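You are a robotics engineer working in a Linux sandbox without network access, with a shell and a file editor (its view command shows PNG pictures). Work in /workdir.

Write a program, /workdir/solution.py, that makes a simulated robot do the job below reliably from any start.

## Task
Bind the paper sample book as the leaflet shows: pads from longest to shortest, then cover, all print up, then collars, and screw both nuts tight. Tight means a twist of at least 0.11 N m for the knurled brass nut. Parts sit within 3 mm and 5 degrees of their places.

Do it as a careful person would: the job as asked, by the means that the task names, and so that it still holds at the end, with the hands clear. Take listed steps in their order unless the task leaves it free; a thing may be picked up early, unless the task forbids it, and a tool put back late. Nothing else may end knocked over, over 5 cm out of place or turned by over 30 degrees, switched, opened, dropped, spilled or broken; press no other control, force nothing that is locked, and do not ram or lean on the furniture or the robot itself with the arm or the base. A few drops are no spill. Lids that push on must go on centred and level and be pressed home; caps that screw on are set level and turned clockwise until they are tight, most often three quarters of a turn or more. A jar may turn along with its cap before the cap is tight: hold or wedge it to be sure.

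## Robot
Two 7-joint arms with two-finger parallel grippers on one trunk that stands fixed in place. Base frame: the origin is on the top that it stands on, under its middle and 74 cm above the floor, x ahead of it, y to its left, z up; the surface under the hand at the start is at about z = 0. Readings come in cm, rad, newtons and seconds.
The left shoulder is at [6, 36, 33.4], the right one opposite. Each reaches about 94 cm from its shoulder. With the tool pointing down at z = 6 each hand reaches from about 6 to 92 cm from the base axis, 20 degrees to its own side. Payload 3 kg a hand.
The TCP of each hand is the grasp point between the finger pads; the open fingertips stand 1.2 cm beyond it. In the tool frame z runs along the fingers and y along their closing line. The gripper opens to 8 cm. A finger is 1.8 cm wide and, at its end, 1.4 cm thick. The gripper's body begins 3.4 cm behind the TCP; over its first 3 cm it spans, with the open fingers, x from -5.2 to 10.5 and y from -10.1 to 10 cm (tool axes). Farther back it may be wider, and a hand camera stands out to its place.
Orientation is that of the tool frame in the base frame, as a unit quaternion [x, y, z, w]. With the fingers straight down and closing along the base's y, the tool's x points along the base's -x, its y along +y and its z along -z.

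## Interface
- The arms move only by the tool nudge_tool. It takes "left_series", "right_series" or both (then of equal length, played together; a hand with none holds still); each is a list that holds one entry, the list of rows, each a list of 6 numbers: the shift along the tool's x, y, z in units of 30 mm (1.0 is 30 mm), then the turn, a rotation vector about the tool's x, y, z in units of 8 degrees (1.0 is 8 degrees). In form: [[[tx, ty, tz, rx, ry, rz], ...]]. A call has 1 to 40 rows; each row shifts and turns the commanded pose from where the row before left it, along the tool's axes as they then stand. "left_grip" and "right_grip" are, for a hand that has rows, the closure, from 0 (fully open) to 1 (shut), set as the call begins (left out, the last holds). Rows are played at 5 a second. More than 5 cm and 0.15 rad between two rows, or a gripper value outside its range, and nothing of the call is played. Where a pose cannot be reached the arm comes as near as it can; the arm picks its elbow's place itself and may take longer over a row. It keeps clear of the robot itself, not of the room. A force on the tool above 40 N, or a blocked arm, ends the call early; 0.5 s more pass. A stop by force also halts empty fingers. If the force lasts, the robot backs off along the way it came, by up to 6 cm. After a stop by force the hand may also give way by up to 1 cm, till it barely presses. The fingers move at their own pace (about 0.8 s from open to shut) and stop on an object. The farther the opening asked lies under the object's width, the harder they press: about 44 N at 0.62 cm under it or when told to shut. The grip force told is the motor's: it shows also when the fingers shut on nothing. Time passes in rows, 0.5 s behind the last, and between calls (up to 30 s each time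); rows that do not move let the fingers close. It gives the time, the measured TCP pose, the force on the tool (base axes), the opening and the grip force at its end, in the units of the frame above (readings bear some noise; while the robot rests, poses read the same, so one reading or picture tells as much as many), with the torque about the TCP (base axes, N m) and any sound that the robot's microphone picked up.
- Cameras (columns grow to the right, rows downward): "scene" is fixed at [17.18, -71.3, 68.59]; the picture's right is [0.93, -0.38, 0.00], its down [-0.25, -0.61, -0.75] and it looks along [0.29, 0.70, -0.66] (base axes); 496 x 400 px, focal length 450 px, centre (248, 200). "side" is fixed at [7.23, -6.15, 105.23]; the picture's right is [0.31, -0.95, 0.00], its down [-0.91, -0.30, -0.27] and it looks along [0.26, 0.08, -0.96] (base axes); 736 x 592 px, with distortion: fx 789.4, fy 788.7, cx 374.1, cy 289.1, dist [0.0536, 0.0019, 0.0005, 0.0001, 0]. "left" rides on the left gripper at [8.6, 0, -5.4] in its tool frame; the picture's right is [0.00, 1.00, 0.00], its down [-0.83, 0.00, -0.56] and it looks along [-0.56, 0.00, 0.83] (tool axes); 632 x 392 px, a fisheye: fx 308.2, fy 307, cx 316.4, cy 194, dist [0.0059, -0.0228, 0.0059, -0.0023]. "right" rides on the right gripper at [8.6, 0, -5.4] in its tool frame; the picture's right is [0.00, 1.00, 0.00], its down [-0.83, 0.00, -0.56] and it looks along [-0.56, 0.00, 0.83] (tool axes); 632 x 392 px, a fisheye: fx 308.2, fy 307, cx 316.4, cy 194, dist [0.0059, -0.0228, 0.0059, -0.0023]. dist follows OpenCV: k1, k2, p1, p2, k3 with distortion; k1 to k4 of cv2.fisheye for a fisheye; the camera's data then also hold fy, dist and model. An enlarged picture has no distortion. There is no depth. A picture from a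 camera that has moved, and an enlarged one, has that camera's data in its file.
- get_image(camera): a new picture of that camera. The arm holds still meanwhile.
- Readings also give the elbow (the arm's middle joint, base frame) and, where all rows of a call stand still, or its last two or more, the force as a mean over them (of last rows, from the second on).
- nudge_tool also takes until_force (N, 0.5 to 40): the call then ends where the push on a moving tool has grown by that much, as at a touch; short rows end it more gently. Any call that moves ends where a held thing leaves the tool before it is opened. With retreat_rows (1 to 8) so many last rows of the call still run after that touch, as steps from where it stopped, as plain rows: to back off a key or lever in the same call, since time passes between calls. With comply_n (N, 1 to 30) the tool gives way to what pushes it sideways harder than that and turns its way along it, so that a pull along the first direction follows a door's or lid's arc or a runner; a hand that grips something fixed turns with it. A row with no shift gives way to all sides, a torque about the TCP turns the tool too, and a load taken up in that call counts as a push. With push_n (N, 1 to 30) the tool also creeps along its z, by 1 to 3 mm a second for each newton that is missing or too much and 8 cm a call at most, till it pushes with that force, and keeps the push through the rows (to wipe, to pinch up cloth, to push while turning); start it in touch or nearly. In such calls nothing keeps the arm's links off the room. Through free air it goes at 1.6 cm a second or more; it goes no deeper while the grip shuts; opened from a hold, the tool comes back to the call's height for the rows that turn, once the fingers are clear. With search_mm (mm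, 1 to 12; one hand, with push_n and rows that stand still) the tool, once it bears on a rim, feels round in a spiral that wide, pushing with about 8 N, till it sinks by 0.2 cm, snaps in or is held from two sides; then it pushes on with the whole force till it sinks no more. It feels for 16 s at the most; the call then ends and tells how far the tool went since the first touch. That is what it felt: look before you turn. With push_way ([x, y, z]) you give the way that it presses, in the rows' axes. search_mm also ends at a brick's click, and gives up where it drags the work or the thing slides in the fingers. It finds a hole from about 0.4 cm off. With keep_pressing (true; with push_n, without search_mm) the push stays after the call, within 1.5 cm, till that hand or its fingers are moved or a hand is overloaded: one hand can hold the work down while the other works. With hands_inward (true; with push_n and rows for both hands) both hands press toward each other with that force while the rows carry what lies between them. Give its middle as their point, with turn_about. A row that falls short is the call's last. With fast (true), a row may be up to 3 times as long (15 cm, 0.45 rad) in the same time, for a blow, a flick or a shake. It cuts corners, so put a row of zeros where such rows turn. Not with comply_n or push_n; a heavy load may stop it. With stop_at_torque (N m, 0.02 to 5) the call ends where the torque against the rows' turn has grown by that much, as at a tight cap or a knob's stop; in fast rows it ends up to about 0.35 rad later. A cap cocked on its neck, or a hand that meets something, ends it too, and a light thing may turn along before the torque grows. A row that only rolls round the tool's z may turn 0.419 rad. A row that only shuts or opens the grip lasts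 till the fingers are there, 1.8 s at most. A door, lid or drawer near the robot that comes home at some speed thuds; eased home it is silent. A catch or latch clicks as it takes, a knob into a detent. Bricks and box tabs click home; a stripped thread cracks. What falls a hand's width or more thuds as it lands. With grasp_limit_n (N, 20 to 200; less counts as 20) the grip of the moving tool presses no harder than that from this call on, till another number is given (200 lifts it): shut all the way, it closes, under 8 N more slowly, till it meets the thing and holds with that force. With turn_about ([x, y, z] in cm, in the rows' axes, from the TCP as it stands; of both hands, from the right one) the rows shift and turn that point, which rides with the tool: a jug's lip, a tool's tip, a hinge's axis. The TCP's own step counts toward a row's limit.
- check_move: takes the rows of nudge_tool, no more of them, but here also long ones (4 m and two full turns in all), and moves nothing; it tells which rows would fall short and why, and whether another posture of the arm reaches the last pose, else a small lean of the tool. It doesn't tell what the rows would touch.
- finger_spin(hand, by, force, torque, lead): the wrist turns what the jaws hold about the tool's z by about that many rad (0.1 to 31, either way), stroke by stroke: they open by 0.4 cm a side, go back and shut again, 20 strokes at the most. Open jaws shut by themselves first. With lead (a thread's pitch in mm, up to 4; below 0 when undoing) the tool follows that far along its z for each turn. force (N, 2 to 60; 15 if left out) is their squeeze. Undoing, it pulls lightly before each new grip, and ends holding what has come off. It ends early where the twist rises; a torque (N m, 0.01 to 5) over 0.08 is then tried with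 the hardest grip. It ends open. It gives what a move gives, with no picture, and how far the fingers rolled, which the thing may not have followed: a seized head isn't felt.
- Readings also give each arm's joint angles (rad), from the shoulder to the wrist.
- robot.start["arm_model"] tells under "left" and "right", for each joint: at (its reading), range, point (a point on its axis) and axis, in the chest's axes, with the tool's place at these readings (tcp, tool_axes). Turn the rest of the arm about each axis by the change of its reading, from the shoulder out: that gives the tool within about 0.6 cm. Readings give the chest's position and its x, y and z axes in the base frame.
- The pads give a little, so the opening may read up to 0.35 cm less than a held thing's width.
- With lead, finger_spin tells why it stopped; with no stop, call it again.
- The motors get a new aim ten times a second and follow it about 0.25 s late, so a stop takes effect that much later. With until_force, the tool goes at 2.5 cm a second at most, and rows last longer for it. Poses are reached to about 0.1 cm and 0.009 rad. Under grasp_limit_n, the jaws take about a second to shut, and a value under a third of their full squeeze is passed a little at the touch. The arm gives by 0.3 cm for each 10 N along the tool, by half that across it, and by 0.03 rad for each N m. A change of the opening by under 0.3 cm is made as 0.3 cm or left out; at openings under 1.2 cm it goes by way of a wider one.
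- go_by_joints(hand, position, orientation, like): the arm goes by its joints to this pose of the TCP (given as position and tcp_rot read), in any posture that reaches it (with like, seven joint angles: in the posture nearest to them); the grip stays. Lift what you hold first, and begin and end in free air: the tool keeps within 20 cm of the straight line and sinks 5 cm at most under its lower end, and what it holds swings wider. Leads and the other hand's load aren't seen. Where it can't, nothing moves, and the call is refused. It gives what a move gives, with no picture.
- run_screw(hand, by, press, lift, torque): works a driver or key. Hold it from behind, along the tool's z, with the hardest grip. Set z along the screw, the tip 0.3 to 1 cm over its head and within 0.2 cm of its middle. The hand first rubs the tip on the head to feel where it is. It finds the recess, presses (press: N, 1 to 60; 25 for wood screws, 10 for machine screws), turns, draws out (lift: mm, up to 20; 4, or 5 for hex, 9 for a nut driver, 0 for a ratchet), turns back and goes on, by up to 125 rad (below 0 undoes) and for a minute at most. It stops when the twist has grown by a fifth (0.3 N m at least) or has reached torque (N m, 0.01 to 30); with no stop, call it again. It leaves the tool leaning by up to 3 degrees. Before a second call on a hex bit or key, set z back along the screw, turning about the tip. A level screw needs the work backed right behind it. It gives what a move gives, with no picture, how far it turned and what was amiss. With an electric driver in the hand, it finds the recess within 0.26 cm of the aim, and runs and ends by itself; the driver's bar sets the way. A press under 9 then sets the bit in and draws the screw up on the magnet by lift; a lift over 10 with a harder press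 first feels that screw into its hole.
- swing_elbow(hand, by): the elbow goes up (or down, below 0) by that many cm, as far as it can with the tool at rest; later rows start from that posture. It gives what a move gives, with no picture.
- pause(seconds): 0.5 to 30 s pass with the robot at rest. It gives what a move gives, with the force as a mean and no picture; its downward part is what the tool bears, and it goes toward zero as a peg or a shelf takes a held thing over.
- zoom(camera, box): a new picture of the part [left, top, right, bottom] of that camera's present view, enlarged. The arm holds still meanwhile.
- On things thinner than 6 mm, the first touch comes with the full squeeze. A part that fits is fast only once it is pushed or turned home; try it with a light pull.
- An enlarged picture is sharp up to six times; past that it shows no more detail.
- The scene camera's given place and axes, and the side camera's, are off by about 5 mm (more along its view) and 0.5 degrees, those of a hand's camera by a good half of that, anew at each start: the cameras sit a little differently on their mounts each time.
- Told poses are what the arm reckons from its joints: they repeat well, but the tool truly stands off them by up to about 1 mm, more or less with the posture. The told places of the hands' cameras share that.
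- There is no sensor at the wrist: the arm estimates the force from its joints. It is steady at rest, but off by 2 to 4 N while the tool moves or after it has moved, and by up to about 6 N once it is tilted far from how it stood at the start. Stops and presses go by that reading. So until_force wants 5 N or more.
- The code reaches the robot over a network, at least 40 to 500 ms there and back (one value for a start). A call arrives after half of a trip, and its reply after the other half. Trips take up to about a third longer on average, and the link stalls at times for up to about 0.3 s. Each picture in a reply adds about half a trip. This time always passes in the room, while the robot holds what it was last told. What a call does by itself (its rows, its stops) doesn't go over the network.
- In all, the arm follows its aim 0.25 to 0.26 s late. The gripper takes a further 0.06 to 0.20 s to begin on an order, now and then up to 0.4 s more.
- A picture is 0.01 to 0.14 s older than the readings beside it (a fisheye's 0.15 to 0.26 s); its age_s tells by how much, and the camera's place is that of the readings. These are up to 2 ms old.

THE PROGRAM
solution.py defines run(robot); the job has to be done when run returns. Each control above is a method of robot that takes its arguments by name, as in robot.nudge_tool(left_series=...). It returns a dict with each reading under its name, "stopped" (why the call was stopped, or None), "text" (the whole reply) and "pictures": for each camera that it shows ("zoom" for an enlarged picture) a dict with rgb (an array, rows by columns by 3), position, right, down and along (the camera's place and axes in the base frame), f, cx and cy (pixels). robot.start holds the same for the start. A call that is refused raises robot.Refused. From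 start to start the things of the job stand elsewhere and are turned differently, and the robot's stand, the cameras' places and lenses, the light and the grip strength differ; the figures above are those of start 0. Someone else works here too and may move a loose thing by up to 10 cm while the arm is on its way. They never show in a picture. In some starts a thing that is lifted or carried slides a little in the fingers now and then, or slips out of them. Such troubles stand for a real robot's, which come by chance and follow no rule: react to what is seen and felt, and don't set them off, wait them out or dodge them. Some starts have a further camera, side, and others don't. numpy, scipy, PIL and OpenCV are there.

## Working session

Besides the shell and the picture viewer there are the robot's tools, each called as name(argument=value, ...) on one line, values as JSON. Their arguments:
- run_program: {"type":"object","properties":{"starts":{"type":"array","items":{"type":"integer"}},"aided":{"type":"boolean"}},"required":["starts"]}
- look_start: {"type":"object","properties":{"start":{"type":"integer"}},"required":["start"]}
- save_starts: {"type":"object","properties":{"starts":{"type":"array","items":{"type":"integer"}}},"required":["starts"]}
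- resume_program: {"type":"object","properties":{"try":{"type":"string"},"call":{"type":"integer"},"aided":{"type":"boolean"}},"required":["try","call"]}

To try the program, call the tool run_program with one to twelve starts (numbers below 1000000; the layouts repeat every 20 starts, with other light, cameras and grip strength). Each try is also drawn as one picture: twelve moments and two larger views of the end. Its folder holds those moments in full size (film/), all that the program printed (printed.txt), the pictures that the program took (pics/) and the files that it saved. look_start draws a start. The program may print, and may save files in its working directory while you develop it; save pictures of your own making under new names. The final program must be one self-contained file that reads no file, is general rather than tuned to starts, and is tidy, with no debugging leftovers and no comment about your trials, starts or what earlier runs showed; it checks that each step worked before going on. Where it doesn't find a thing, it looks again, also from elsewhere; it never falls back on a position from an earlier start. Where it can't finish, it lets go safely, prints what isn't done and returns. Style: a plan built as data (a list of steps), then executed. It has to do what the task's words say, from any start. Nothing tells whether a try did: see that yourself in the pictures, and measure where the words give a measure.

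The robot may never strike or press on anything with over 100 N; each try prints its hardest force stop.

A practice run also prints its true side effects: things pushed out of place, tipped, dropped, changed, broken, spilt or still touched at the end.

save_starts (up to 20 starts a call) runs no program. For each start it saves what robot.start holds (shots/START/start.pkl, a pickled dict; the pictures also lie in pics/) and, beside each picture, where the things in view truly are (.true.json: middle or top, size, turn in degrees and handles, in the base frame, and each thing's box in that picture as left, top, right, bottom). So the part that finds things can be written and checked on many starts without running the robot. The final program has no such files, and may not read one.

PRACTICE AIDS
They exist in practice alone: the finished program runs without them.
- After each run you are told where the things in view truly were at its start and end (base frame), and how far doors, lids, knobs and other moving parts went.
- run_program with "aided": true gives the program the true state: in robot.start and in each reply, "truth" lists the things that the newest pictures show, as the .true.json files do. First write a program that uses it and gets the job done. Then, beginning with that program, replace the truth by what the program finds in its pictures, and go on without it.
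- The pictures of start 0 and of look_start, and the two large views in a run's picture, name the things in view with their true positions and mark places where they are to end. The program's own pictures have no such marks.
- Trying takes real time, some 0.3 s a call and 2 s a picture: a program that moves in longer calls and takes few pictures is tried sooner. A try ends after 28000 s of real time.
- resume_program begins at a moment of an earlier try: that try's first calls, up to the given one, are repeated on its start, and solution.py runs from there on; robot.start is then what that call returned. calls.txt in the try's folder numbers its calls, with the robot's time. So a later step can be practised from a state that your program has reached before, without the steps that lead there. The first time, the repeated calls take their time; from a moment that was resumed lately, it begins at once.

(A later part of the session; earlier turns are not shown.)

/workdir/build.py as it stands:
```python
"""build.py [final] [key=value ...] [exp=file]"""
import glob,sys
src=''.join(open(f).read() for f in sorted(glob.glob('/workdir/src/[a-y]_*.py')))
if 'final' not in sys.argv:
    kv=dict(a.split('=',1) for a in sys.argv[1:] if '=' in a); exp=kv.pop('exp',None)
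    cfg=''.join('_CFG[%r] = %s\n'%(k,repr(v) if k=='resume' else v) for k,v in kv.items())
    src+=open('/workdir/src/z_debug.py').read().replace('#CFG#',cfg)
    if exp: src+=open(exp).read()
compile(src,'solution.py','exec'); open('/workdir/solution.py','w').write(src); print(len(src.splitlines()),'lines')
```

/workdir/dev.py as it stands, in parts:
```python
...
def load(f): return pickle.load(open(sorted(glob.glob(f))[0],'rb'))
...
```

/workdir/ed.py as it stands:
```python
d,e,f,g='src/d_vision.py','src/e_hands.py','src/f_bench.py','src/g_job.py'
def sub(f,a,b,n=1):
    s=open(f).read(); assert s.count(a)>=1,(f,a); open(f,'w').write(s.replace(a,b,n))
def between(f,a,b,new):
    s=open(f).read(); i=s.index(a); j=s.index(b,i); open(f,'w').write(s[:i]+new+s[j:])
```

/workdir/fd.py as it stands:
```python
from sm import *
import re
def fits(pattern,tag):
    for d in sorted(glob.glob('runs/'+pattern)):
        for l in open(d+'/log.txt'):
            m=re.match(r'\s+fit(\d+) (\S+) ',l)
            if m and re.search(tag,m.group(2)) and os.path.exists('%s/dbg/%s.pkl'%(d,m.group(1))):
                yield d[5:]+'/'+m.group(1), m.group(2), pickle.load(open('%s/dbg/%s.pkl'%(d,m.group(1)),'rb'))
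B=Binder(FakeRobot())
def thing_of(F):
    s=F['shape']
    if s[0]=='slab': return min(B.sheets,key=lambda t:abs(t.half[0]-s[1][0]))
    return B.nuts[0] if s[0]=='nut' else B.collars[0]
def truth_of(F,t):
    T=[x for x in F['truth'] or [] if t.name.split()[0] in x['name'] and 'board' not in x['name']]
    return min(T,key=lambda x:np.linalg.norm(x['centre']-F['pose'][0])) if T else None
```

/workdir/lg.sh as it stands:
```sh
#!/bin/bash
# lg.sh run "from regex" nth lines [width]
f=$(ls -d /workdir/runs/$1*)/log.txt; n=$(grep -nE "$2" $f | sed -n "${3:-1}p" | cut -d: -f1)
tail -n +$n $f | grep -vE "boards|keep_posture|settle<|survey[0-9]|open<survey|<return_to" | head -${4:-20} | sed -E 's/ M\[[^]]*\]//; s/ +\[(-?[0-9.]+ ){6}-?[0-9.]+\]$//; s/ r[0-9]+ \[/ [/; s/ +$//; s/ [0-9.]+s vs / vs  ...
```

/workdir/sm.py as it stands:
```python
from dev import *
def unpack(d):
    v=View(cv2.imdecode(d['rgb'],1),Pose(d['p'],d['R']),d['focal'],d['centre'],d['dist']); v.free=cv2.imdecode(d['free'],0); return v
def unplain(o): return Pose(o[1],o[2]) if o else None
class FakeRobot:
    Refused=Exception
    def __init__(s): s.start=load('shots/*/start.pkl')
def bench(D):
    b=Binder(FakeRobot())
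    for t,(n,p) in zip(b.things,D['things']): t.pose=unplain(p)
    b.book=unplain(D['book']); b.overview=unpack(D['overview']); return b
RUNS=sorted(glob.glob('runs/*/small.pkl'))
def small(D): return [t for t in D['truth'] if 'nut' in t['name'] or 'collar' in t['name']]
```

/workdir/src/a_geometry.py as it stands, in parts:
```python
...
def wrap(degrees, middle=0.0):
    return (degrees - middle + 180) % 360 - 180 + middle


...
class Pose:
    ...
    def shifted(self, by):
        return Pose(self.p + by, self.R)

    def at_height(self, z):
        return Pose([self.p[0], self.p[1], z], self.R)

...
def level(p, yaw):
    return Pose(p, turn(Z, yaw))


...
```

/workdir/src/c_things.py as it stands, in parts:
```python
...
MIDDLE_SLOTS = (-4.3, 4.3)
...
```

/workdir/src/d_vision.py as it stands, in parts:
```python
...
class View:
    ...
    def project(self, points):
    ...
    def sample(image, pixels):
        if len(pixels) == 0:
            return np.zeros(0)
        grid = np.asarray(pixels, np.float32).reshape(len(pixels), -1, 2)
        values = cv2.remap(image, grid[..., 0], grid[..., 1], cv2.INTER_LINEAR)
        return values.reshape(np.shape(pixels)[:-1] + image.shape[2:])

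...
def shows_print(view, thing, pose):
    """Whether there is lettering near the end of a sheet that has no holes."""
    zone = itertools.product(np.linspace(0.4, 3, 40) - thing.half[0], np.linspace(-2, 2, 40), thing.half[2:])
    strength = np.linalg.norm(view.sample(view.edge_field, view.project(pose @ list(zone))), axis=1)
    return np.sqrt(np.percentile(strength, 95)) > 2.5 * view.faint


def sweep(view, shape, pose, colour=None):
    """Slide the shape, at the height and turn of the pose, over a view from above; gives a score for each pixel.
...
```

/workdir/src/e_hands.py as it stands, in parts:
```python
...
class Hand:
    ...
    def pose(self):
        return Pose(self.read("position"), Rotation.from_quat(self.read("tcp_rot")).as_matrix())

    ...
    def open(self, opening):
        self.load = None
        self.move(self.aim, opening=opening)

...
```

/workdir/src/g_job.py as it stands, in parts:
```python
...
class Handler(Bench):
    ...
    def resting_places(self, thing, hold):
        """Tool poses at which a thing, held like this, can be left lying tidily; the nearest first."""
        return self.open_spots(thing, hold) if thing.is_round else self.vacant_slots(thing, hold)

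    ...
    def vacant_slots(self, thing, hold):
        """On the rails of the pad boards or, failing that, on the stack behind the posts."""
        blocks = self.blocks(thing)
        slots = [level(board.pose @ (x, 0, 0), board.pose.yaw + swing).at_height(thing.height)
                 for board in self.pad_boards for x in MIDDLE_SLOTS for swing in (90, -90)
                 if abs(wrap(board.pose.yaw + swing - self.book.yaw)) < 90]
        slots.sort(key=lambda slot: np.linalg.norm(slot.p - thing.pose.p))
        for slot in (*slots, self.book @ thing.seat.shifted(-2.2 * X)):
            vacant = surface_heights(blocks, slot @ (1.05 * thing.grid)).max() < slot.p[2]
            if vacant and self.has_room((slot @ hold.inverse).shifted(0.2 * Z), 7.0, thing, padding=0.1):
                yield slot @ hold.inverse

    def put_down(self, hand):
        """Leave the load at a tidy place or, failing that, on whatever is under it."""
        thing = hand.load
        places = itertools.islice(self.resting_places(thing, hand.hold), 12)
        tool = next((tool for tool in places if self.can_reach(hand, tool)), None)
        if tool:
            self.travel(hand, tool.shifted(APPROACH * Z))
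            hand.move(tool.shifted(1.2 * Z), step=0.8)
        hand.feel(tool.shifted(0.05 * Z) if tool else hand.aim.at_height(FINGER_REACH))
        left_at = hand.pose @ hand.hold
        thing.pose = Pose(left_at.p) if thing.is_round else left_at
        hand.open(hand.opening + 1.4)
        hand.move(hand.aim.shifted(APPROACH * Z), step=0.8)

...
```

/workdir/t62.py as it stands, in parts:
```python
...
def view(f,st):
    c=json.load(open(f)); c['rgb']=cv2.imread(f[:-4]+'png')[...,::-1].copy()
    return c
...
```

View /workdir/o.png

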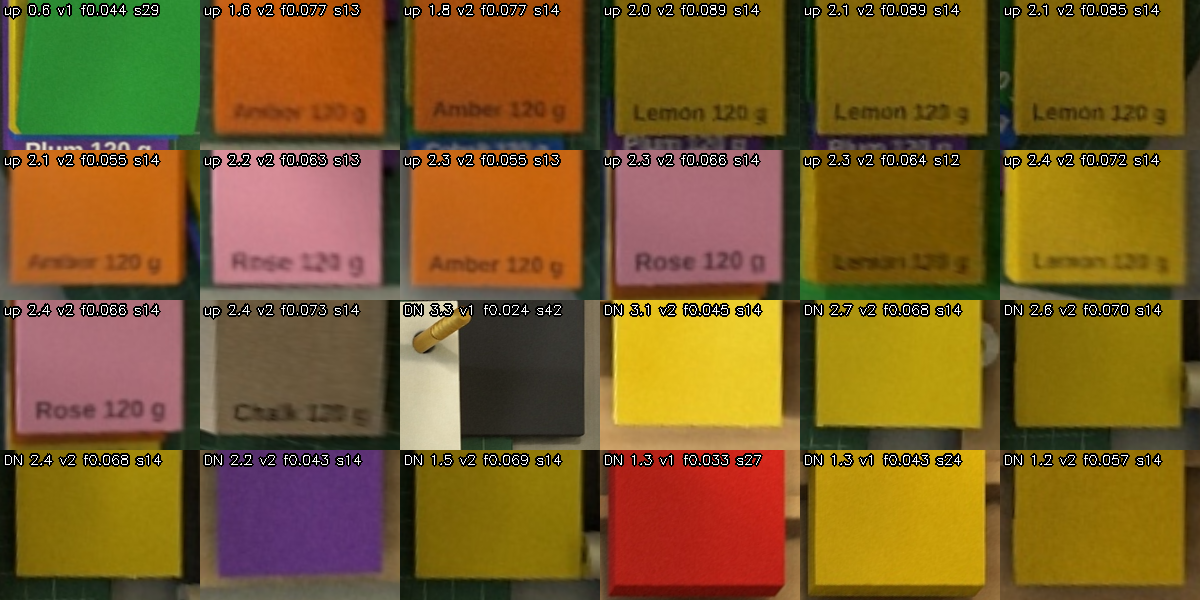

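```bash
cd /workdir && cat > t66.py <<'E'
from fd import *
rows=pickle.load(open('/tmp/print.pkl','rb'))
def measure(v,t,pose):
    along,across=np.meshgrid(np.arange(0.3,4.5,0.05)-t.half[0],np.arange(-2.2,2.2,0.05),indexing='ij')
    zone=pose@np.dstack([along,across,np.full_like(along,t.half[2])])
    image=np.log(v.sample(v.rgb,v.project(zone)).mean(axis=2)+20)
    strokes=cv2.GaussianBlur(image,(0,0),sigmaX=1,sigmaY=2)-cv2.GaussianBlur(image,(0,0),sigmaX=5,sigmaY=2)
    m=np.median(np.abs(strokes),axis=1)
    return m.max(),np.percentile(m,15)
out=[]
for r in rows:
    if r[9]<0.42: continue
    run,n=r[0].split('/'); F=pickle.load(open('runs/%s/dbg/%s.pkl'%(run,n),'rb')); t=thing_of(F); v=unpack(F['views'][0]); pose=Pose(*F['pose'])
    a,b=measure(v,t,pose); out.append((r,a,b,a/(b+0.001)))
for name in 'purple blue green yellow orange red pink white cover'.split():
    for down in (False,True):
        R=sorted([o for o in out if o[0][1]==name and o[0][2]==down],key=lambda o:o[3]*(-1 if down else 1))
        if R: print(name,'down' if down else 'up',len(R),' '.join('%.1f(%.4f/%.4f v%d %s)'%(o[3],o[1],o[2],o[0][6],o[0][0][9:]) for o in R[:4]),'median %.1f'%np.median([o[3] for o in R] or [0]))
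E
python3 t66.py
```

```text
purple up 34 12.0(0.0610/0.0041 v2 89/018) 12.6(0.0715/0.0047 v2 80/018) 15.3(0.0619/0.0030 v2 91/039) 19.2(0.0818/0.0033 v2 88/020) median 35.7
purple down 4 1.7(0.0069/0.0031 v2 91/019) 1.4(0.0068/0.0039 v2 91/027) 1.2(0.0037/0.0021 v1 91/025) 1.1(0.0035/0.0021 v1 91/018) median 1.3
blue up 22 10.5(0.0579/0.0045 v2 89/036) 14.6(0.0874/0.0050 v2 80/036) 15.5(0.0590/0.0028 v2 88/036) 18.1(0.0686/0.0028 v1 91/063) median 27.2
green up 107 10.1(0.0617/0.0051 v2 89/243) 10.6(0.0652/0.0051 v2 89/213) 10.9(0.0640/0.0049 v2 89/072) 11.0(0.0651/0.0049 v2 89/203) median 30.1
yellow up 29 1.1(0.0039/0.0025 v1 91/109) 9.0(0.0449/0.0040 v2 80/065) 10.3(0.0463/0.0035 v2 89/054) 10.8(0.0494/0.0036 v2 80/084) median 33.9
yellow down 24 1.7(0.0061/0.0025 v2 81/087) 1.5(0.0074/0.0038 v2 80/091) 1.5(0.0055/0.0026 v2 81/072) 1.4(0.0065/0.0035 v2 80/077) median 1.2
orange up 26 6.6(0.0297/0.0035 v2 89/083) 7.2(0.0333/0.0036 v2 89/098) 10.8(0.0315/0.0019 v2 87/080) 11.7(0.0437/0.0027 v2 88/079) median 22.1
orange down 5 1.4(0.0065/0.0037 v2 89/106) 1.3(0.0062/0.0038 v2 89/091) 1.2(0.0035/0.0019 v1 89/090) 1.0(0.0028/0.0018 v1 89/104) median 1.2
red up 42 7.3(0.0494/0.0057 v2 80/138) 9.5(0.0512/0.0044 v2 81/106) 9.9(0.0501/0.0040 v2 88/105) 12.4(0.0722/0.0048 v2 81/165) median 25.0
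red down 4 1.6(0.0096/0.0051 v2 89/129) 1.4(0.0086/0.0050 v2 89/136) 1.4(0.0044/0.0022 v1 89/127) 1.2(0.0043/0.0025 v1 89/135) median 1.4
pink up 18 16.3(0.0379/0.0013 v2 87/114) 21.5(0.0505/0.0013 v2 87/143) 21.9(0.0515/0.0014 v2 87/129) 40.3(0.0885/0.0012 v1 119/078) median 60.7
pink down 4 1.0(0.0024/0.0013 v2 87/136) 1.0(0.0024/0.0014 v2 87/122) 0.8(0.0014/0.0009 v1 87/135) 0.7(0.0012/0.0008 v1 87/121) median 0.9
white up 19 14.6(0.0719/0.0039 v2 80/183) 16.7(0.0761/0.0035 v2 81/161) 23.1(0.0740/0.0022 v2 80/188) 23.1(0.0759/0.0023 v2 81/152) median 76.9
cover up 21 1.6(0.1237/0.0743 v2 89/182) 1.7(0.0852/0.0504 v1 81/231) 1.7(0.1029/0.0600 v1 102/092) 1.7(0.0841/0.0480 v1 81/223) median 1.8
cover down 7 1.6(0.0082/0.0042 v2 81/217) 1.6(0.0103/0.0056 v2 81/200) 1.5(0.0085/0.0048 v2 81/209) 1.4(0.0106/0.0066 v2 81/194) median 1.4
```

```bash
cd /workdir && python3 - <<'E'
from ed import *
between(d,"def shows_print(","def sweep(",'''def shows_print(view, thing, pose):
    """Whether a sheet shows lettering toward the end that has no holes: a line with fine strokes all along it."""
    along, across = np.meshgrid(np.arange(0.3, 4.5, 0.05), np.arange(-2.2, 2.2, 0.05), indexing="ij")
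    zone = pose @ np.dstack([along - thing.half[0], across, np.full_like(along, thing.half[2])])
    image = np.log(view.sample(view.rgb, view.project(zone)).mean(axis=2) + 20)
    fine, coarse = (cv2.GaussianBlur(image, (0, 0), sigmaX=sigma, sigmaY=2) for sigma in (1, 5))
    return np.median(np.abs(fine - coarse), axis=1).max() > 0.018


''')
E
cat > t67.py <<'E'
from fd import *
rows=pickle.load(open('/tmp/print.pkl','rb')); bad=0
for r in rows:
    if r[9]<0.42: continue
    run,n=r[0].split('/'); F=pickle.load(open('runs/%s/dbg/%s.pkl'%(run,n),'rb')); t=thing_of(F); v=unpack(F['views'][0]); pose=Pose(*F['pose'])
    if shows_print(v,t,pose)==r[2]: print('wrong',r)
print(len(rows))
E
python3 t67.py; ./lg.sh 045_start80 "#314 l" 1 22 200; ./lg.sh 045_start81 "fit211" 1 60 170 | grep -E "TESTD|SETBACK|refined|grasp|ways_out|feel<|STEP|close<|fit" | head -50
```

```text
wrong ('043_start91/109', 'yellow', False, np.float32(0.63138604), np.float32(0.027844446), np.float32(0.044100508), 1, np.float64(1.0), np.float64(29.372982671820296), 0.47034765695191705, 0)
373
#314 l lift<pick_up<add_sheet t493.1 [29.33 1.76 10.12] y-91 p10 o5.48/22 F[0 -1 -2]
fit080 check_load<turn_over<add_sheet s0.92 [29.33 1.97 8.69] y89.1 T0.3 vs yellow [0.03 -0.03 -0.01] y-91 T180
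hold [-0.05 0.00 1.44] mouth [-2.32 0.10 0.91]
#317 l travel<turn_over<add_sheet t496.8 [40.15 1.47 26.01] y-90 p-80 o5.48/22 F[1 -4 1]
#319 r travel<turn_over<add_sheet t501.5 [39.88 -8.96 28.44] y90 p-90 o6.92/0 F[-1 -2 -0]
#320 l swing<turn_over<add_sheet t505.1 [40.35 1.44 25.79] y130 p0 o5.48/22 F[1 -3 3]
#321 r swing<turn_over<add_sheet t508.7 [37.31 -8.95 25.87] y-135 p0 o6.92/0 F[-0 0 0]
#322 r turn_over<add_sheet<action t511.5 [37.22 -0.84 25.86] y-135 p0 o6.92/0 F[-1 -2 -1]
#323 r close<grip<turn_over t513.2 [37.21 -0.85 25.87] y-153 p0 o5.52/22 F[-1 -2 -0]
#324 l open<turn_over<add_sheet t514.4 [40.33 1.43 25.77] y141 p0 o7.00/0 F[1 -3 3]
#325 l turn_over<add_sheet<action t516.2 [40.28 9.50 25.83] y130 p0 o7.00/0 F[2 -3 4]
#326 l swing<turn_over<add_sheet t519.8 [40.07 9.47 26.05] y-90 p-79 o7.00/0 F[3 -2 2]
#327 r swing<turn_over<add_sheet t523.4 [39.92 -0.84 28.47] y90 p-90 o5.52/22 F[-2 -1 -2]
#333 r travel<put_down<turn_over t536.4 [29.40 4.49 6.93] y90 p0 o5.52/22 F[-1 0 1]
#334 r put_down<turn_over<add_sheet t537.6 [29.37 4.53 4.66] y90 p0 o5.52/22 F[0 -0 2]
#335 r feel<put_down<turn_over t540.5 [29.37 4.52 3.69] y90 p0 o5.52/22 F[0 0 3] STOP stopped in row 10 (right hand): the force on the tool changed by as much as was asked; the
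#336 r feel<put_down<turn_over t541.4 [29.54 4.71 3.69] y90 p0 o5.52/22 F[-1 -1 1]
#337 r open<put_down<turn_over t542.6 [29.54 4.72 3.69] y90 p0 o6.92/0 F[-1 -1 1]
#338 r put_down<turn_over<add_sheet t544.2 [29.49 4.63 7.13] y90 p0 o6.92/0 F[-1 0 -1]
fit081 match_posts<find_book<survey s0.77 [29.46 10.78 7.51] y89.7 T0.0 0.1s
fit083 sheet<find_sheet<add_sheet<action s0.92 [29.52 1.83 2.78] y89.6 T0.0 vs yellow [0.02 0.03 -0.02] y-90 T0
holes 0.99 print True alone 0.92
fit211 refine<last_look<pick_up s0.76 [29.52 5.67 5.48] y90.2 T0.8 vs front cover [0.02 -0.03 -0.12] y-90 T180
refined cover 0.75 [29.52 5.67 5.59] y90.2 T0.0
#808 l feel<take<pick_up t1554.8 [29.48 2.24 7.03] y-90 p10 o7.03/0 F[1 -1 1]
#809 l close<grip<take t1556.9 [29.49 2.21 7.01] y-89 p10 o0.00/21 F[1 -1 2]
!! SETBACK the fingers did not close on the cover
fit212 match_posts<find_book<survey s0.82 [29.61 10.78 7.44] y90.3 T0.0 0.1s
fit214 sheet<find_sheet<add_sheet<action s0.76 [28.02 5.12 5.57] y69.2 T1.1 vs front cover [0.12 0.02 -0.03] y-111 T180
fit215 sheet<find_sheet<add_sheet<action s0.64 [28.02 5.11 5.57] y69.3 T1.0 vs front cover [0.12 0.01 -0.03] y-111 T180
fit216 match_sheet<match_sheet<find_sheet s0.57 [27.94 5.12 5.64] y69.5 T0.6 vs front cover [0.04 0.02 0.04] y-111 T180
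fit217 sheet<find_sheet<add_sheet<action s0.57 [27.94 5.12 5.64] y69.4 T0.4 vs front cover [0.04 0.02 0.04] y-111 T180
fit218 refine<find_sheet<add_sheet s0.57 [27.94 5.12 5.64] y69.4 T0.5 vs front cover [0.04 0.02 0.04] y-111 T180
refined cover 0.57 [27.94 5.12 5.59] y69.5 T0.0
grasp 1.9s left cover ('cost 1.40', '[0.70 0.00 1.25]', 'pitch 0', '[0.00 0.00 -1.00]', 7.0)
fit219 refine<last_look<pick_up s0.81 [27.91 5.08 5.53] y69.4 T0.3 vs front cover [0.01 -0.02 -0.07] y-111 T180
refined cover 0.80 [27.92 5.10 5.59] y69.4 T0.0
#834 l feel<take<pick_up t1598.2 [28.18 5.70 6.69] y-111 p-0 o7.00/0 F[-0 -0 3] STOP stopped in row 17 (left hand): the force on the tool changed by as much as was asked;
#835 l feel<take<pick_up t1599.6 [28.17 5.70 6.68] y-111 p-0 o7.02/1 F[1 -0 7]
#837 l close<grip<take t1602.7 [28.13 5.80 6.77] y-111 p-0 o5.49/26 F[1 -0 0]
fit220 check_load<turn_over<add_sheet s0.76 [27.83 5.09 8.70] y69.5 T0.4 vs front cover [0.03 -0.01 -0.10] y-111 T180
#847 r close<grip<turn_over t1627.8 [42.08 -0.85 25.95] y-45 p0 o5.49/27 F[-0 -1 -1]
#859 r feel<put_down<turn_over t1657.8 [29.62 3.54 6.67] y90 p-0 o5.49/27 F[1 -0 4]
fit221 match_posts<find_book<survey s0.79 [29.67 10.79 7.44] y90.3 T0.0 0.0s
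fit223 sheet<find_sheet<add_sheet<action s0.78 [29.83 5.58 5.51] y90.7 T0.3 vs front cover [0.23 -0.02 -0.09] y-89 T0
fit224 sheet<find_sheet<add_sheet<action s0.63 [29.73 5.57 5.59] y90.5 T2.1 vs front cover [0.13 -0.03 -0.01] y-89 T0
fit225 sheet<find_sheet<add_sheet<action s0.65 [29.70 5.61 5.56] y90.7 T1.2 vs front cover [0.10 0.01 -0.04] y-89 T0
fit226 refine<find_sheet<add_sheet s0.65 [29.70 5.61 5.56] y90.7 T1.2 vs front cover [0.10 0.01 -0.04] y-89 T0
refined cover 0.64 [29.69 5.60 5.59] y90.8 T0.0
grasp 2.1s left cover None
grasp 7.9s left cover ('cost 3.59', '[-3.89 0.00 1.26]', 'pitch 50', '[0.77 0.00 -0.64]', 7.0)
```

```bash
cd /workdir && python3 - <<'E'
from ed import *
sub(g,'''        slots = [level(board.pose @ (x, 0, 0), board.pose.yaw + swing).at_height(thing.height)
                 for board in self.pad_boards for x in MIDDLE_SLOTS for swing in (90, -90)
                 if abs(wrap(board.pose.yaw + swing - self.book.yaw)) < 90]
        slots.sort(key=lambda slot: np.linalg.norm(slot.p - thing.pose.p))
        for slot in (*slots, self.book @ thing.seat.shifted(-2.2 * X)):
''','''        slots = [level(board.pose @ (x, 0, 0), board.pose.yaw + swing).at_height(thing.height)
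                 for board in self.pad_boards for x in MIDDLE_SLOTS for swing in (90, -90)
                 if abs(wrap(board.pose.yaw + swing - self.book.yaw)) < 90]
        slots.sort(key=lambda slot: np.linalg.norm(slot.p - thing.pose.p))
        slots = [slot @ Pose(along * X) for along in (0, 1.2, -1.2) for slot in slots]
        for slot in (*slots, self.book @ thing.seat.shifted(-2.2 * X)):
''')
sub(g,"itertools.islice(self.resting_places(thing, hand.hold), 12)","itertools.islice(self.resting_places(thing, hand.hold), 16)")
E
n=$(grep -n "fell short" runs/045_start80/log.txt | head -1 | cut -d: -f1); sed -n "$((n-8)),$((n+8))p" runs/045_start80/log.txt | cut -c1-220; grep -n "def can_reach" -A8 src/f_bench.py | head -3; grep -h "chk-no.*put_down" runs/045_start80/log.txt | cut -c1-170 | head
```

```text
  #374 r swing<turn_over<add_sheet t606.7 r649 [40.07 -0.80 27.07] y90 p-90 o5.52/22 F[-3 -0 -0] M[-0.26 0.11 -0.13]    
  #376 l travel<return_to<park t611.1 r653 [44.92 48.05 45.06] y0 p0 o7.00/0 F[2 -2 -0] M[0.18 -0.03 -0.12]    [-0.99 -0.58 0.54 2.24 0.29 1.42 -0.57]
  #377 l keep_posture<return_to<park t613.8 r655 [45.05 47.99 45.03] y0 p-0 o7.00/0 F[1 -0 0] M[0.03 0.22 0.16]    [0.15 -0.52 -0.36 2.25 -0.18 1.38 -0.13]
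  chk-no reaches<travel<put_down short: row 2 (row 2: the arm would meet the robot's body; short by 8.6 cm and 0.349 rad;
  chk-no reaches<travel<put_down short: row 3 (row 3: the arm would meet the robot's body; short by 7.2 cm and 0.297 rad;
  chk-no reaches<travel<put_down short: row 3 (row 3: the arm would meet the robot's body; short by 5.2 cm and 0.227 rad;
  chk-no reaches<travel<put_down short: row 4 (row 4: the arm would meet the robot's body; short by 1.0 cm and 0.0 rad; a
  #384 r travel<put_down<turn_over t621.5 r662 [36.80 25.28 13.12] y90 p-17 o5.52/22 F[-0 -1 -1] M[0.05 -0.02 -0.01]    [1.97 0.96 -1.04 1.78 1.31 0.89 -1.24]
!! SETBACK the right hand did not get through: it fell short
  #386 r rise<clear_hands t622.6 r663 [36.78 25.29 13.97] y90 p-17 o5.52/22 F[-1 0 -2] M[-0.10 -0.08 -0.03]    
  #389 r travel<put_down<clear_hands t624.6 r665 [32.29 31.88 6.28] y90 p-0 o5.52/21 F[-0 -0 1] M[0.03 0.00 0.03]    [1.77 1.12 -0.81 1.35 0.86 1.03 -0.76]
  #390 r put_down<clear_hands t625.8 r666 [32.24 31.86 3.98] y90 p-0 o5.52/22 F[0 -0 2] M[0.04 0.01 0.01]    
  #391 r feel<put_down<clear_hands t628.4 r668 [32.24 31.89 2.81] y90 p-0 o5.52/22 F[-0 -0 2] M[-0.04 -0.08 0.06]    
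  #392 r open<put_down<clear_hands t629.5 r668 [32.23 31.89 2.81] y90 p-0 o6.92/0 F[-0 -0 2] M[-0.04 -0.07 0.06]    
  #393 r put_down<clear_hands t631.1 r669 [32.20 31.92 6.35] y90 p-0 o6.92/0 F[-1 0 -0] M[-0.11 -0.11 -0.05]    
  #395 r travel<return_to<park t636.6 r672 [44.85 -48.12 44.89] y-0 p0 o6.92/0 F[-0 2 -0] M[-0.32 0.08 0.03]    [2.02 0.62 -2.52 2.24 0.36 1.44 -0.63]
  #396 r keep_posture<return_to<park t641.4 r675 [45.02 -48.03 44.99] y0 p-0 o6.92/0 F[1 2 2] M[-0.32 0.14 -0.10]    [-0.03 -0.49 -0.22 2.25 -0.10 1.38 -0.20]
75:    def can_reach(self, hand, tool):
76-        """Whether the hand can come down to this pose, with a centimetre to spare toward the other arm's base."""
77-        further = tool.shifted(unit(np.append(hand.shoulder * (1, -1) - tool.p[:2], 0)))
  chk-no reaches<travel<put_down short: row 2 (row 2: the arm would meet the robot's body; short by 8.6 cm and 0.349 rad;
  chk-no reaches<travel<put_down short: row 3 (row 3: the arm would meet the robot's body; short by 7.2 cm and 0.297 rad;
  chk-no reaches<travel<put_down short: row 3 (row 3: the arm would meet the robot's body; short by 5.2 cm and 0.227 rad;
  chk-no reaches<travel<put_down short: row 4 (row 4: the arm would meet the robot's body; short by 1.0 cm and 0.0 rad; a
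  chk-no reaches<can_reach<put_down short: row 1, 2, 3, 4 (row 1: joint 1 at its end (1 is at the shoulder); short by 1.6 cm
```

```bash
cd /workdir && cp -r src src_bak046 && python3 build.py
```

```text
2078 lines
```

run_program(starts=[85,104,106,118,122,131], aided=true)

```text
start 85: the program ran to its end; ended at 1214 s after 878 calls; force stops 0; side effects: none; picture: runs/047_start85/film.png
truly, at the start (base frame, cm): back board with posts middle [29.8, -4.4, 3.9], turned -87.0 degrees; purple paper pad middle [32.2, 25.5, 1.9], turned -90.0 degrees; blue paper pad middle [40.8, -31.5, 1.9], turned -90.0 degrees; green paper pad middle [23.6, -31.5, 1.9], turned -90.0 degrees; yellow paper pad middle [49.4, 25.5, 1.9], turned -90.0 degrees; orange paper pad middle [49.4, -31.5, 1.9], turned -90.0 degrees; red paper pad middle [23.6, 25.5, 1.9], turned -90.0 degrees; pink paper pad middle [40.8, 25.5, 1.9], turned -90.0 degrees; white paper pad middle [32.2, -31.5, 1.9], turned -90.0 degrees; front cover middle [44.8, 6.1, 1.8], turned -93.0 degrees; steel collar middle [47.0, -9.2, 1.2], turned -62.0 degrees; steel collar middle [41.1, -5.0, 1.2], turned -103.0 degrees; knurled brass nut middle [40.8, -17.9, 0.7], turned 9.0 degrees; knurled brass nut middle [47.9, -17.6, 0.7], turned 100.0 degrees; sample book leaflet middle [62.6, -3.0, 13.3], turned -90.0 degrees; right pad board middle [36.5, -31.5, 0.8], turned -90.0 degrees
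truly, at the end (base frame, cm): back board with posts middle [30.0, -4.2, 3.9], turned -88.0 degrees; purple paper pad middle [30.0, -4.1, 1.0], turned -88.0 degrees; blue paper pad middle [29.9, -3.4, 1.6], turned -88.0 degrees; green paper pad middle [30.0, -2.6, 2.2], turned -88.0 degrees; yellow paper pad middle [30.0, -2.0, 2.8], turned -88.0 degrees; orange paper pad middle [29.9, -1.3, 3.4], turned -87.0 degrees; red paper pad middle [29.9, -0.5, 3.9], turned -87.0 degrees; pink paper pad middle [29.9, 0.1, 4.5], turned -87.0 degrees; white paper pad middle [29.9, 0.8, 5.1], turned -87.0 degrees; front cover middle [29.8, 1.5, 5.6], turned -87.0 degrees; steel collar middle [27.9, 4.5, 6.1], turned -107.0 degrees; steel collar middle [31.5, 4.6, 6.1], turned -148.0 degrees; knurled brass nut middle [31.5, 4.6, 7.2], turned -98.0 degrees; knurled brass nut middle [27.9, 4.5, 7.2], turned -38.0 degrees; teal t-shirt middle [43.4, -63.0, 3.0], its own corners (two of the hem, then the upper outer ends) [[35.6, -60.9, 0.2], [42.2, -65.9, 0.5], [42.1, -71.6, 0.1], [37.8, -54.1, 0.1]], the middle of its top edge [53.2, -65.5, 0.9], 18% lying open
The first nut stood a twist of 0.20 N m.
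The second nut stood a twist of 0.30 N m.
The book is bound and both nuts are tight.

start 104: the program ran to its end; ended at 1220 s after 895 calls; force stops 0; side effects: none; picture: runs/047_start104/film.png
truly, at the start (base frame, cm): back board with posts middle [29.5, -3.0, 3.9], turned -90.0 degrees; purple paper pad middle [32.2, 25.5, 1.9], turned -90.0 degrees; blue paper pad middle [40.8, -31.5, 1.9], turned -90.0 degrees; green paper pad middle [23.6, -31.5, 1.9], turned -90.0 degrees; yellow paper pad middle [49.4, 25.5, 1.9], turned -90.0 degrees; orange paper pad middle [49.4, -31.5, 1.9], turned -90.0 degrees; red paper pad middle [23.6, 25.5, 1.9], turned -90.0 degrees; pink paper pad middle [40.8, 25.5, 1.9], turned -90.0 degrees; white paper pad middle [32.2, -31.5, 1.9], turned -90.0 degrees; front cover middle [44.0, 5.5, 1.8], turned -90.0 degrees; steel collar middle [39.2, -7.0, 0.4], turned 12.0 degrees; steel collar middle [41.9, 12.3, 0.4], turned -18.0 degrees; knurled brass nut middle [41.3, -11.5, 1.5], turned -43.0 degrees; knurled brass nut middle [49.3, -17.0, 0.7], turned -2.0 degrees; right pad board middle [36.5, -31.5, 0.8], turned -90.0 degrees; sample book leaflet middle [62.6, -3.0, 13.3], turned -90.0 degrees
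truly, at the end (base frame, cm): back board with posts middle [29.5, -2.9, 3.9], turned -91.0 degrees; purple paper pad middle [29.6, -2.7, 1.0], turned -91.0 degrees; blue paper pad middle [29.6, -2.0, 1.6], turned -91.0 degrees; green paper pad middle [29.5, -1.3, 2.2], turned -91.0 degrees; yellow paper pad middle [29.6, -0.6, 2.8], turned -91.0 degrees; orange paper pad middle [29.6, 0.1, 3.4], turned -91.0 degrees; red paper pad middle [29.6, 0.8, 3.9], turned -91.0 degrees; pink paper pad middle [29.7, 1.5, 4.5], turned -91.0 degrees; white paper pad middle [29.7, 2.2, 5.1], turned -91.0 degrees; front cover middle [29.7, 2.9, 5.6], turned -91.0 degrees; steel collar middle [27.9, 5.9, 6.1], turned -21.0 degrees; steel collar middle [31.5, 5.9, 6.1], turned 28.0 degrees; knurled brass nut middle [31.5, 5.9, 7.2], turned 136.0 degrees; knurled brass nut middle [27.9, 6.0, 7.2], turned -145.0 degrees; teal t-shirt middle [43.3, -63.0, 3.0], its own corners (two of the hem, then the upper outer ends) [[35.6, -60.9, 0.2], [42.2, -65.9, 0.5], [42.1, -71.6, 0.1], [37.8, -54.1, 0.1]], the middle of its top edge [53.2, -65.5, 0.9], 18% lying open
The first nut stood a twist of 0.24 N m.
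The second nut stood a twist of 0.24 N m.
The book is bound and both nuts are tight.

start 106: the program ran to its end; ended at 1198 s after 804 calls; force stops 0; side effects: none; picture: runs/047_start106/film.png
truly, at the start (base frame, cm): back board with posts middle [29.5, 7.0, 3.9], turned -90.0 degrees; purple paper pad middle [31.4, 34.1, 1.9], turned -89.0 degrees; blue paper pad middle [41.1, -22.7, 1.9], turned -89.0 degrees; green paper pad middle [23.9, -23.0, 1.9], turned -89.0 degrees; yellow paper pad middle [48.6, 34.5, 1.9], turned -89.0 degrees; orange paper pad middle [49.7, -22.5, 1.9], turned -89.0 degrees; red paper pad middle [22.8, 34.0, 1.9], turned -89.0 degrees; pink paper pad middle [40.0, 34.3, 1.9], turned -89.0 degrees; white paper pad middle [32.5, -22.9, 1.9], turned -89.0 degrees; front cover middle [44.0, 15.5, 1.8], turned -90.0 degrees; steel collar middle [39.2, -7.9, 0.4], turned 150.0 degrees; steel collar middle [49.6, 13.6, 0.4], turned -99.0 degrees; knurled brass nut middle [49.5, 19.5, 0.7], turned 167.0 degrees; knurled brass nut middle [38.9, 2.9, 0.7], turned 19.0 degrees; sample book leaflet middle [62.4, 6.2, 13.3], turned -89.0 degrees; left pad board middle [35.7, 34.2, 0.8], turned -89.0 degrees
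truly, at the end (base frame, cm): back board with posts middle [29.5, 7.1, 3.9], turned -92.0 degrees; purple paper pad middle [29.6, 7.3, 1.0], turned -92.0 degrees; blue paper pad middle [29.6, 8.0, 1.6], turned -92.0 degrees; green paper pad middle [29.6, 8.7, 2.2], turned -92.0 degrees; yellow paper pad middle [29.6, 9.3, 2.8], turned -92.0 degrees; orange paper pad middle [29.7, 10.0, 3.4], turned -92.0 degrees; red paper pad middle [29.7, 10.7, 3.9], turned -92.0 degrees; pink paper pad middle [29.7, 11.4, 4.5], turned -92.0 degrees; white paper pad middle [29.7, 12.1, 5.1], turned -92.0 degrees; front cover middle [29.8, 12.8, 5.6], turned -92.0 degrees; steel collar middle [31.7, 15.8, 6.1], turned 86.0 degrees; steel collar middle [28.1, 15.9, 6.1], turned -142.0 degrees; knurled brass nut middle [28.1, 16.0, 7.2], turned 29.0 degrees; knurled brass nut middle [31.7, 15.8, 7.2], turned -152.0 degrees; teal t-shirt middle [43.3, -53.0, 3.0], its own corners (two of the hem, then the upper outer ends) [[35.6, -50.9, 0.2], [42.2, -55.9, 0.5], [42.1, -61.6, 0.1], [37.8, -44.1, 0.1]], the middle of its top edge [53.2, -55.5, 0.9], 18% lying open
The first nut stood a twist of 0.20 N m.
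The second nut stood a twist of 0.23 N m.
The book is bound and both nuts are tight.

start 118: the program ran to its end; ended at 1399 s after 918 calls; force stops 0; side effects: none; picture: runs/047_start118/film.png
truly, at the start (base frame, cm): back board with posts middle [29.5, -3.0, 3.9], turned -90.0 degrees; purple paper pad middle [31.9, 26.1, 1.9], turned -89.0 degrees; blue paper pad middle [41.0, -30.8, 1.9], turned -90.0 degrees; green paper pad middle [23.8, -31.0, 1.9], turned -89.0 degrees; yellow paper pad middle [49.1, 26.3, 1.9], turned -89.0 degrees; orange paper pad middle [49.6, -30.7, 1.9], turned -89.0 degrees; red paper pad middle [23.3, 26.0, 1.9], turned -89.0 degrees; pink paper pad middle [40.5, 26.2, 1.9], turned -89.0 degrees; white paper pad middle [32.4, -30.9, 1.9], turned -89.0 degrees; front cover middle [44.0, 5.5, 1.8], turned -90.0 degrees; steel collar middle [41.7, -1.7, 1.2], turned 47.0 degrees; steel collar middle [39.6, -5.6, 0.8], turned -109.0 degrees; knurled brass nut middle [48.8, -2.4, 0.7], turned 133.0 degrees; knurled brass nut middle [46.2, -15.1, 1.5], turned -54.0 degrees; sample book leaflet middle [62.6, -2.1, 13.3], turned -89.0 degrees; right pad board middle [36.7, -30.9, 0.8], turned -89.0 degrees
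truly, at the end (base frame, cm): back board with posts middle [29.4, -2.6, 3.9], turned -92.0 degrees; purple paper pad middle [29.4, -2.4, 1.0], turned -92.0 degrees; blue paper pad middle [29.4, -1.7, 1.6], turned -92.0 degrees; green paper pad middle [29.4, -1.0, 2.2], turned -92.0 degrees; yellow paper pad middle [29.5, -0.3, 2.8], turned -92.0 degrees; orange paper pad middle [29.5, 0.4, 3.4], turned -92.0 degrees; red paper pad middle [29.5, 1.1, 3.9], turned -92.0 degrees; pink paper pad middle [29.5, 1.8, 4.5], turned -92.0 degrees; white paper pad middle [29.5, 2.5, 5.1], turned -92.0 degrees; front cover middle [29.6, 3.2, 5.6], turned -92.0 degrees; steel collar middle [27.9, 6.3, 6.1], turned 4.0 degrees; steel collar middle [31.5, 6.1, 6.1], turned -155.0 degrees; knurled brass nut middle [31.5, 6.2, 7.2], turned -29.0 degrees; knurled brass nut middle [27.9, 6.3, 7.2], turned -166.0 degrees; teal t-shirt middle [43.4, -63.0, 3.0], its own corners (two of the hem, then the upper outer ends) [[35.6, -60.9, 0.2], [42.2, -65.9, 0.5], [42.1, -71.6, 0.1], [37.8, -54.1, 0.1]], the middle of its top edge [53.2, -65.5, 0.9], 18% lying open
The first nut stood a twist of 0.20 N m.
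The second nut stood a twist of 0.29 N m.
The book is bound and both nuts are tight.

start 122: the program ran to its end; ended at 1320 s after 831 calls; force stops 0; side effects: none; picture: runs/047_start122/film.png
truly, at the start (base frame, cm): back board with posts middle [29.5, 2.0, 3.9], turned -90.0 degrees; purple paper pad middle [32.2, 30.5, 1.9], turned -90.0 degrees; blue paper pad middle [40.8, -26.5, 1.9], turned -90.0 degrees; green paper pad middle [23.6, -26.5, 1.9], turned -90.0 degrees; yellow paper pad middle [49.4, 30.5, 1.9], turned -90.0 degrees; orange paper pad middle [49.4, -26.5, 1.9], turned -90.0 degrees; red paper pad middle [23.6, 30.5, 1.9], turned -90.0 degrees; pink paper pad middle [40.8, 30.5, 1.9], turned -90.0 degrees; white paper pad middle [32.2, -26.5, 1.9], turned -90.0 degrees; front cover middle [45.3, 10.7, 1.8], turned -93.0 degrees; steel collar middle [40.1, -5.1, 0.7], turned -91.0 degrees; steel collar middle [42.8, -8.5, 1.2], turned -74.0 degrees; knurled brass nut middle [48.1, -3.8, 1.5], turned -80.0 degrees; knurled brass nut middle [42.0, 2.9, 1.5], turned -87.0 degrees; sample book leaflet middle [62.6, 2.0, 13.3], turned -90.0 degrees; cover board middle [44.8, 2.2, 0.8], turned -93.0 degrees
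truly, at the end (base frame, cm): back board with posts middle [29.5, 2.2, 3.9], turned -92.0 degrees; purple paper pad middle [29.5, 2.4, 1.0], turned -92.0 degrees; blue paper pad middle [29.6, 3.1, 1.6], turned -92.0 degrees; green paper pad middle [29.6, 3.8, 2.2], turned -92.0 degrees; yellow paper pad middle [29.6, 4.5, 2.8], turned -92.0 degrees; orange paper pad middle [29.7, 5.3, 3.3], turned -92.0 degrees; red paper pad middle [29.7, 5.9, 3.9], turned -92.0 degrees; pink paper pad middle [29.7, 6.6, 4.5], turned -92.0 degrees; white paper pad middle [29.7, 7.3, 5.1], turned -92.0 degrees; front cover middle [29.8, 8.0, 5.6], turned -92.0 degrees; steel collar middle [28.1, 11.1, 6.1], turned -20.0 degrees; steel collar middle [31.7, 10.9, 6.1], turned -110.0 degrees; knurled brass nut middle [31.7, 11.0, 7.2], turned 86.0 degrees; knurled brass nut middle [28.1, 11.1, 7.2], turned 112.0 degrees; teal t-shirt middle [43.4, -58.0, 3.0], its own corners (two of the hem, then the upper outer ends) [[35.6, -55.9, 0.2], [42.2, -60.9, 0.5], [42.1, -66.6, 0.1], [37.8, -49.1, 0.1]], the middle of its top edge [53.2, -60.5, 0.9], 18% lying open
The first nut stood a twist of 0.30 N m.
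The second nut stood a twist of 0.22 N m.
The book is bound and both nuts are tight.

start 131: the program ran to its end; ended at 1293 s after 928 calls; force stops 0; side effects: none; picture: runs/047_start131/film.png
truly, at the start (base frame, cm): back board with posts middle [29.5, -3.0, 3.9], turned -90.0 degrees; purple paper pad middle [32.2, 25.5, 1.9], turned -90.0 degrees; blue paper pad middle [40.8, -31.5, 1.9], turned -90.0 degrees; green paper pad middle [23.6, -31.5, 1.9], turned -90.0 degrees; yellow paper pad middle [49.4, 25.5, 1.9], turned -90.0 degrees; orange paper pad middle [49.4, -31.5, 1.9], turned -90.0 degrees; red paper pad middle [23.6, 25.5, 1.9], turned -90.0 degrees; pink paper pad middle [40.8, 25.5, 1.9], turned -90.0 degrees; white paper pad middle [32.2, -31.5, 1.9], turned -90.0 degrees; front cover middle [44.0, 5.5, 1.8], turned -90.0 degrees; steel collar middle [49.9, -16.9, 0.4], turned 30.0 degrees; steel collar middle [45.4, -8.5, 1.2], turned -56.0 degrees; knurled brass nut middle [49.6, 6.4, 0.7], turned -151.0 degrees; knurled brass nut middle [39.3, -6.1, 0.7], turned -85.0 degrees; sample book leaflet middle [62.6, -3.0, 13.3], turned -90.0 degrees; left pad board middle [36.5, 25.5, 0.8], turned -90.0 degrees
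truly, at the end (base frame, cm): back board with posts middle [29.4, -2.9, 3.9], turned -92.0 degrees; purple paper pad middle [29.4, -2.7, 1.0], turned -91.0 degrees; blue paper pad middle [29.5, -2.0, 1.6], turned -92.0 degrees; green paper pad middle [29.5, -1.3, 2.2], turned -92.0 degrees; yellow paper pad middle [29.5, -0.6, 2.8], turned -91.0 degrees; orange paper pad middle [29.7, 0.1, 3.4], turned -90.0 degrees; red paper pad middle [29.6, 0.8, 3.9], turned -92.0 degrees; pink paper pad middle [29.5, 1.4, 4.5], turned -92.0 degrees; white paper pad middle [29.6, 2.2, 5.1], turned -92.0 degrees; front cover middle [29.6, 2.8, 5.6], turned -92.0 degrees; steel collar middle [27.9, 5.9, 6.1], turned -16.0 degrees; steel collar middle [31.5, 5.8, 6.1], turned -100.0 degrees; knurled brass nut middle [27.9, 5.9, 7.2], turned 82.0 degrees; knurled brass nut middle [31.5, 5.8, 7.2], turned 121.0 degrees; teal t-shirt middle [43.3, -63.0, 3.0], its own corners (two of the hem, then the upper outer ends) [[35.6, -60.9, 0.2], [42.2, -65.9, 0.5], [42.1, -71.6, 0.1], [37.8, -54.1, 0.1]], the middle of its top edge [53.2, -65.5, 0.9], 18% lying open
The first nut stood a twist of 0.24 N m.
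The second nut stood a twist of 0.24 N m.
The book is bound and both nuts are tight.
```

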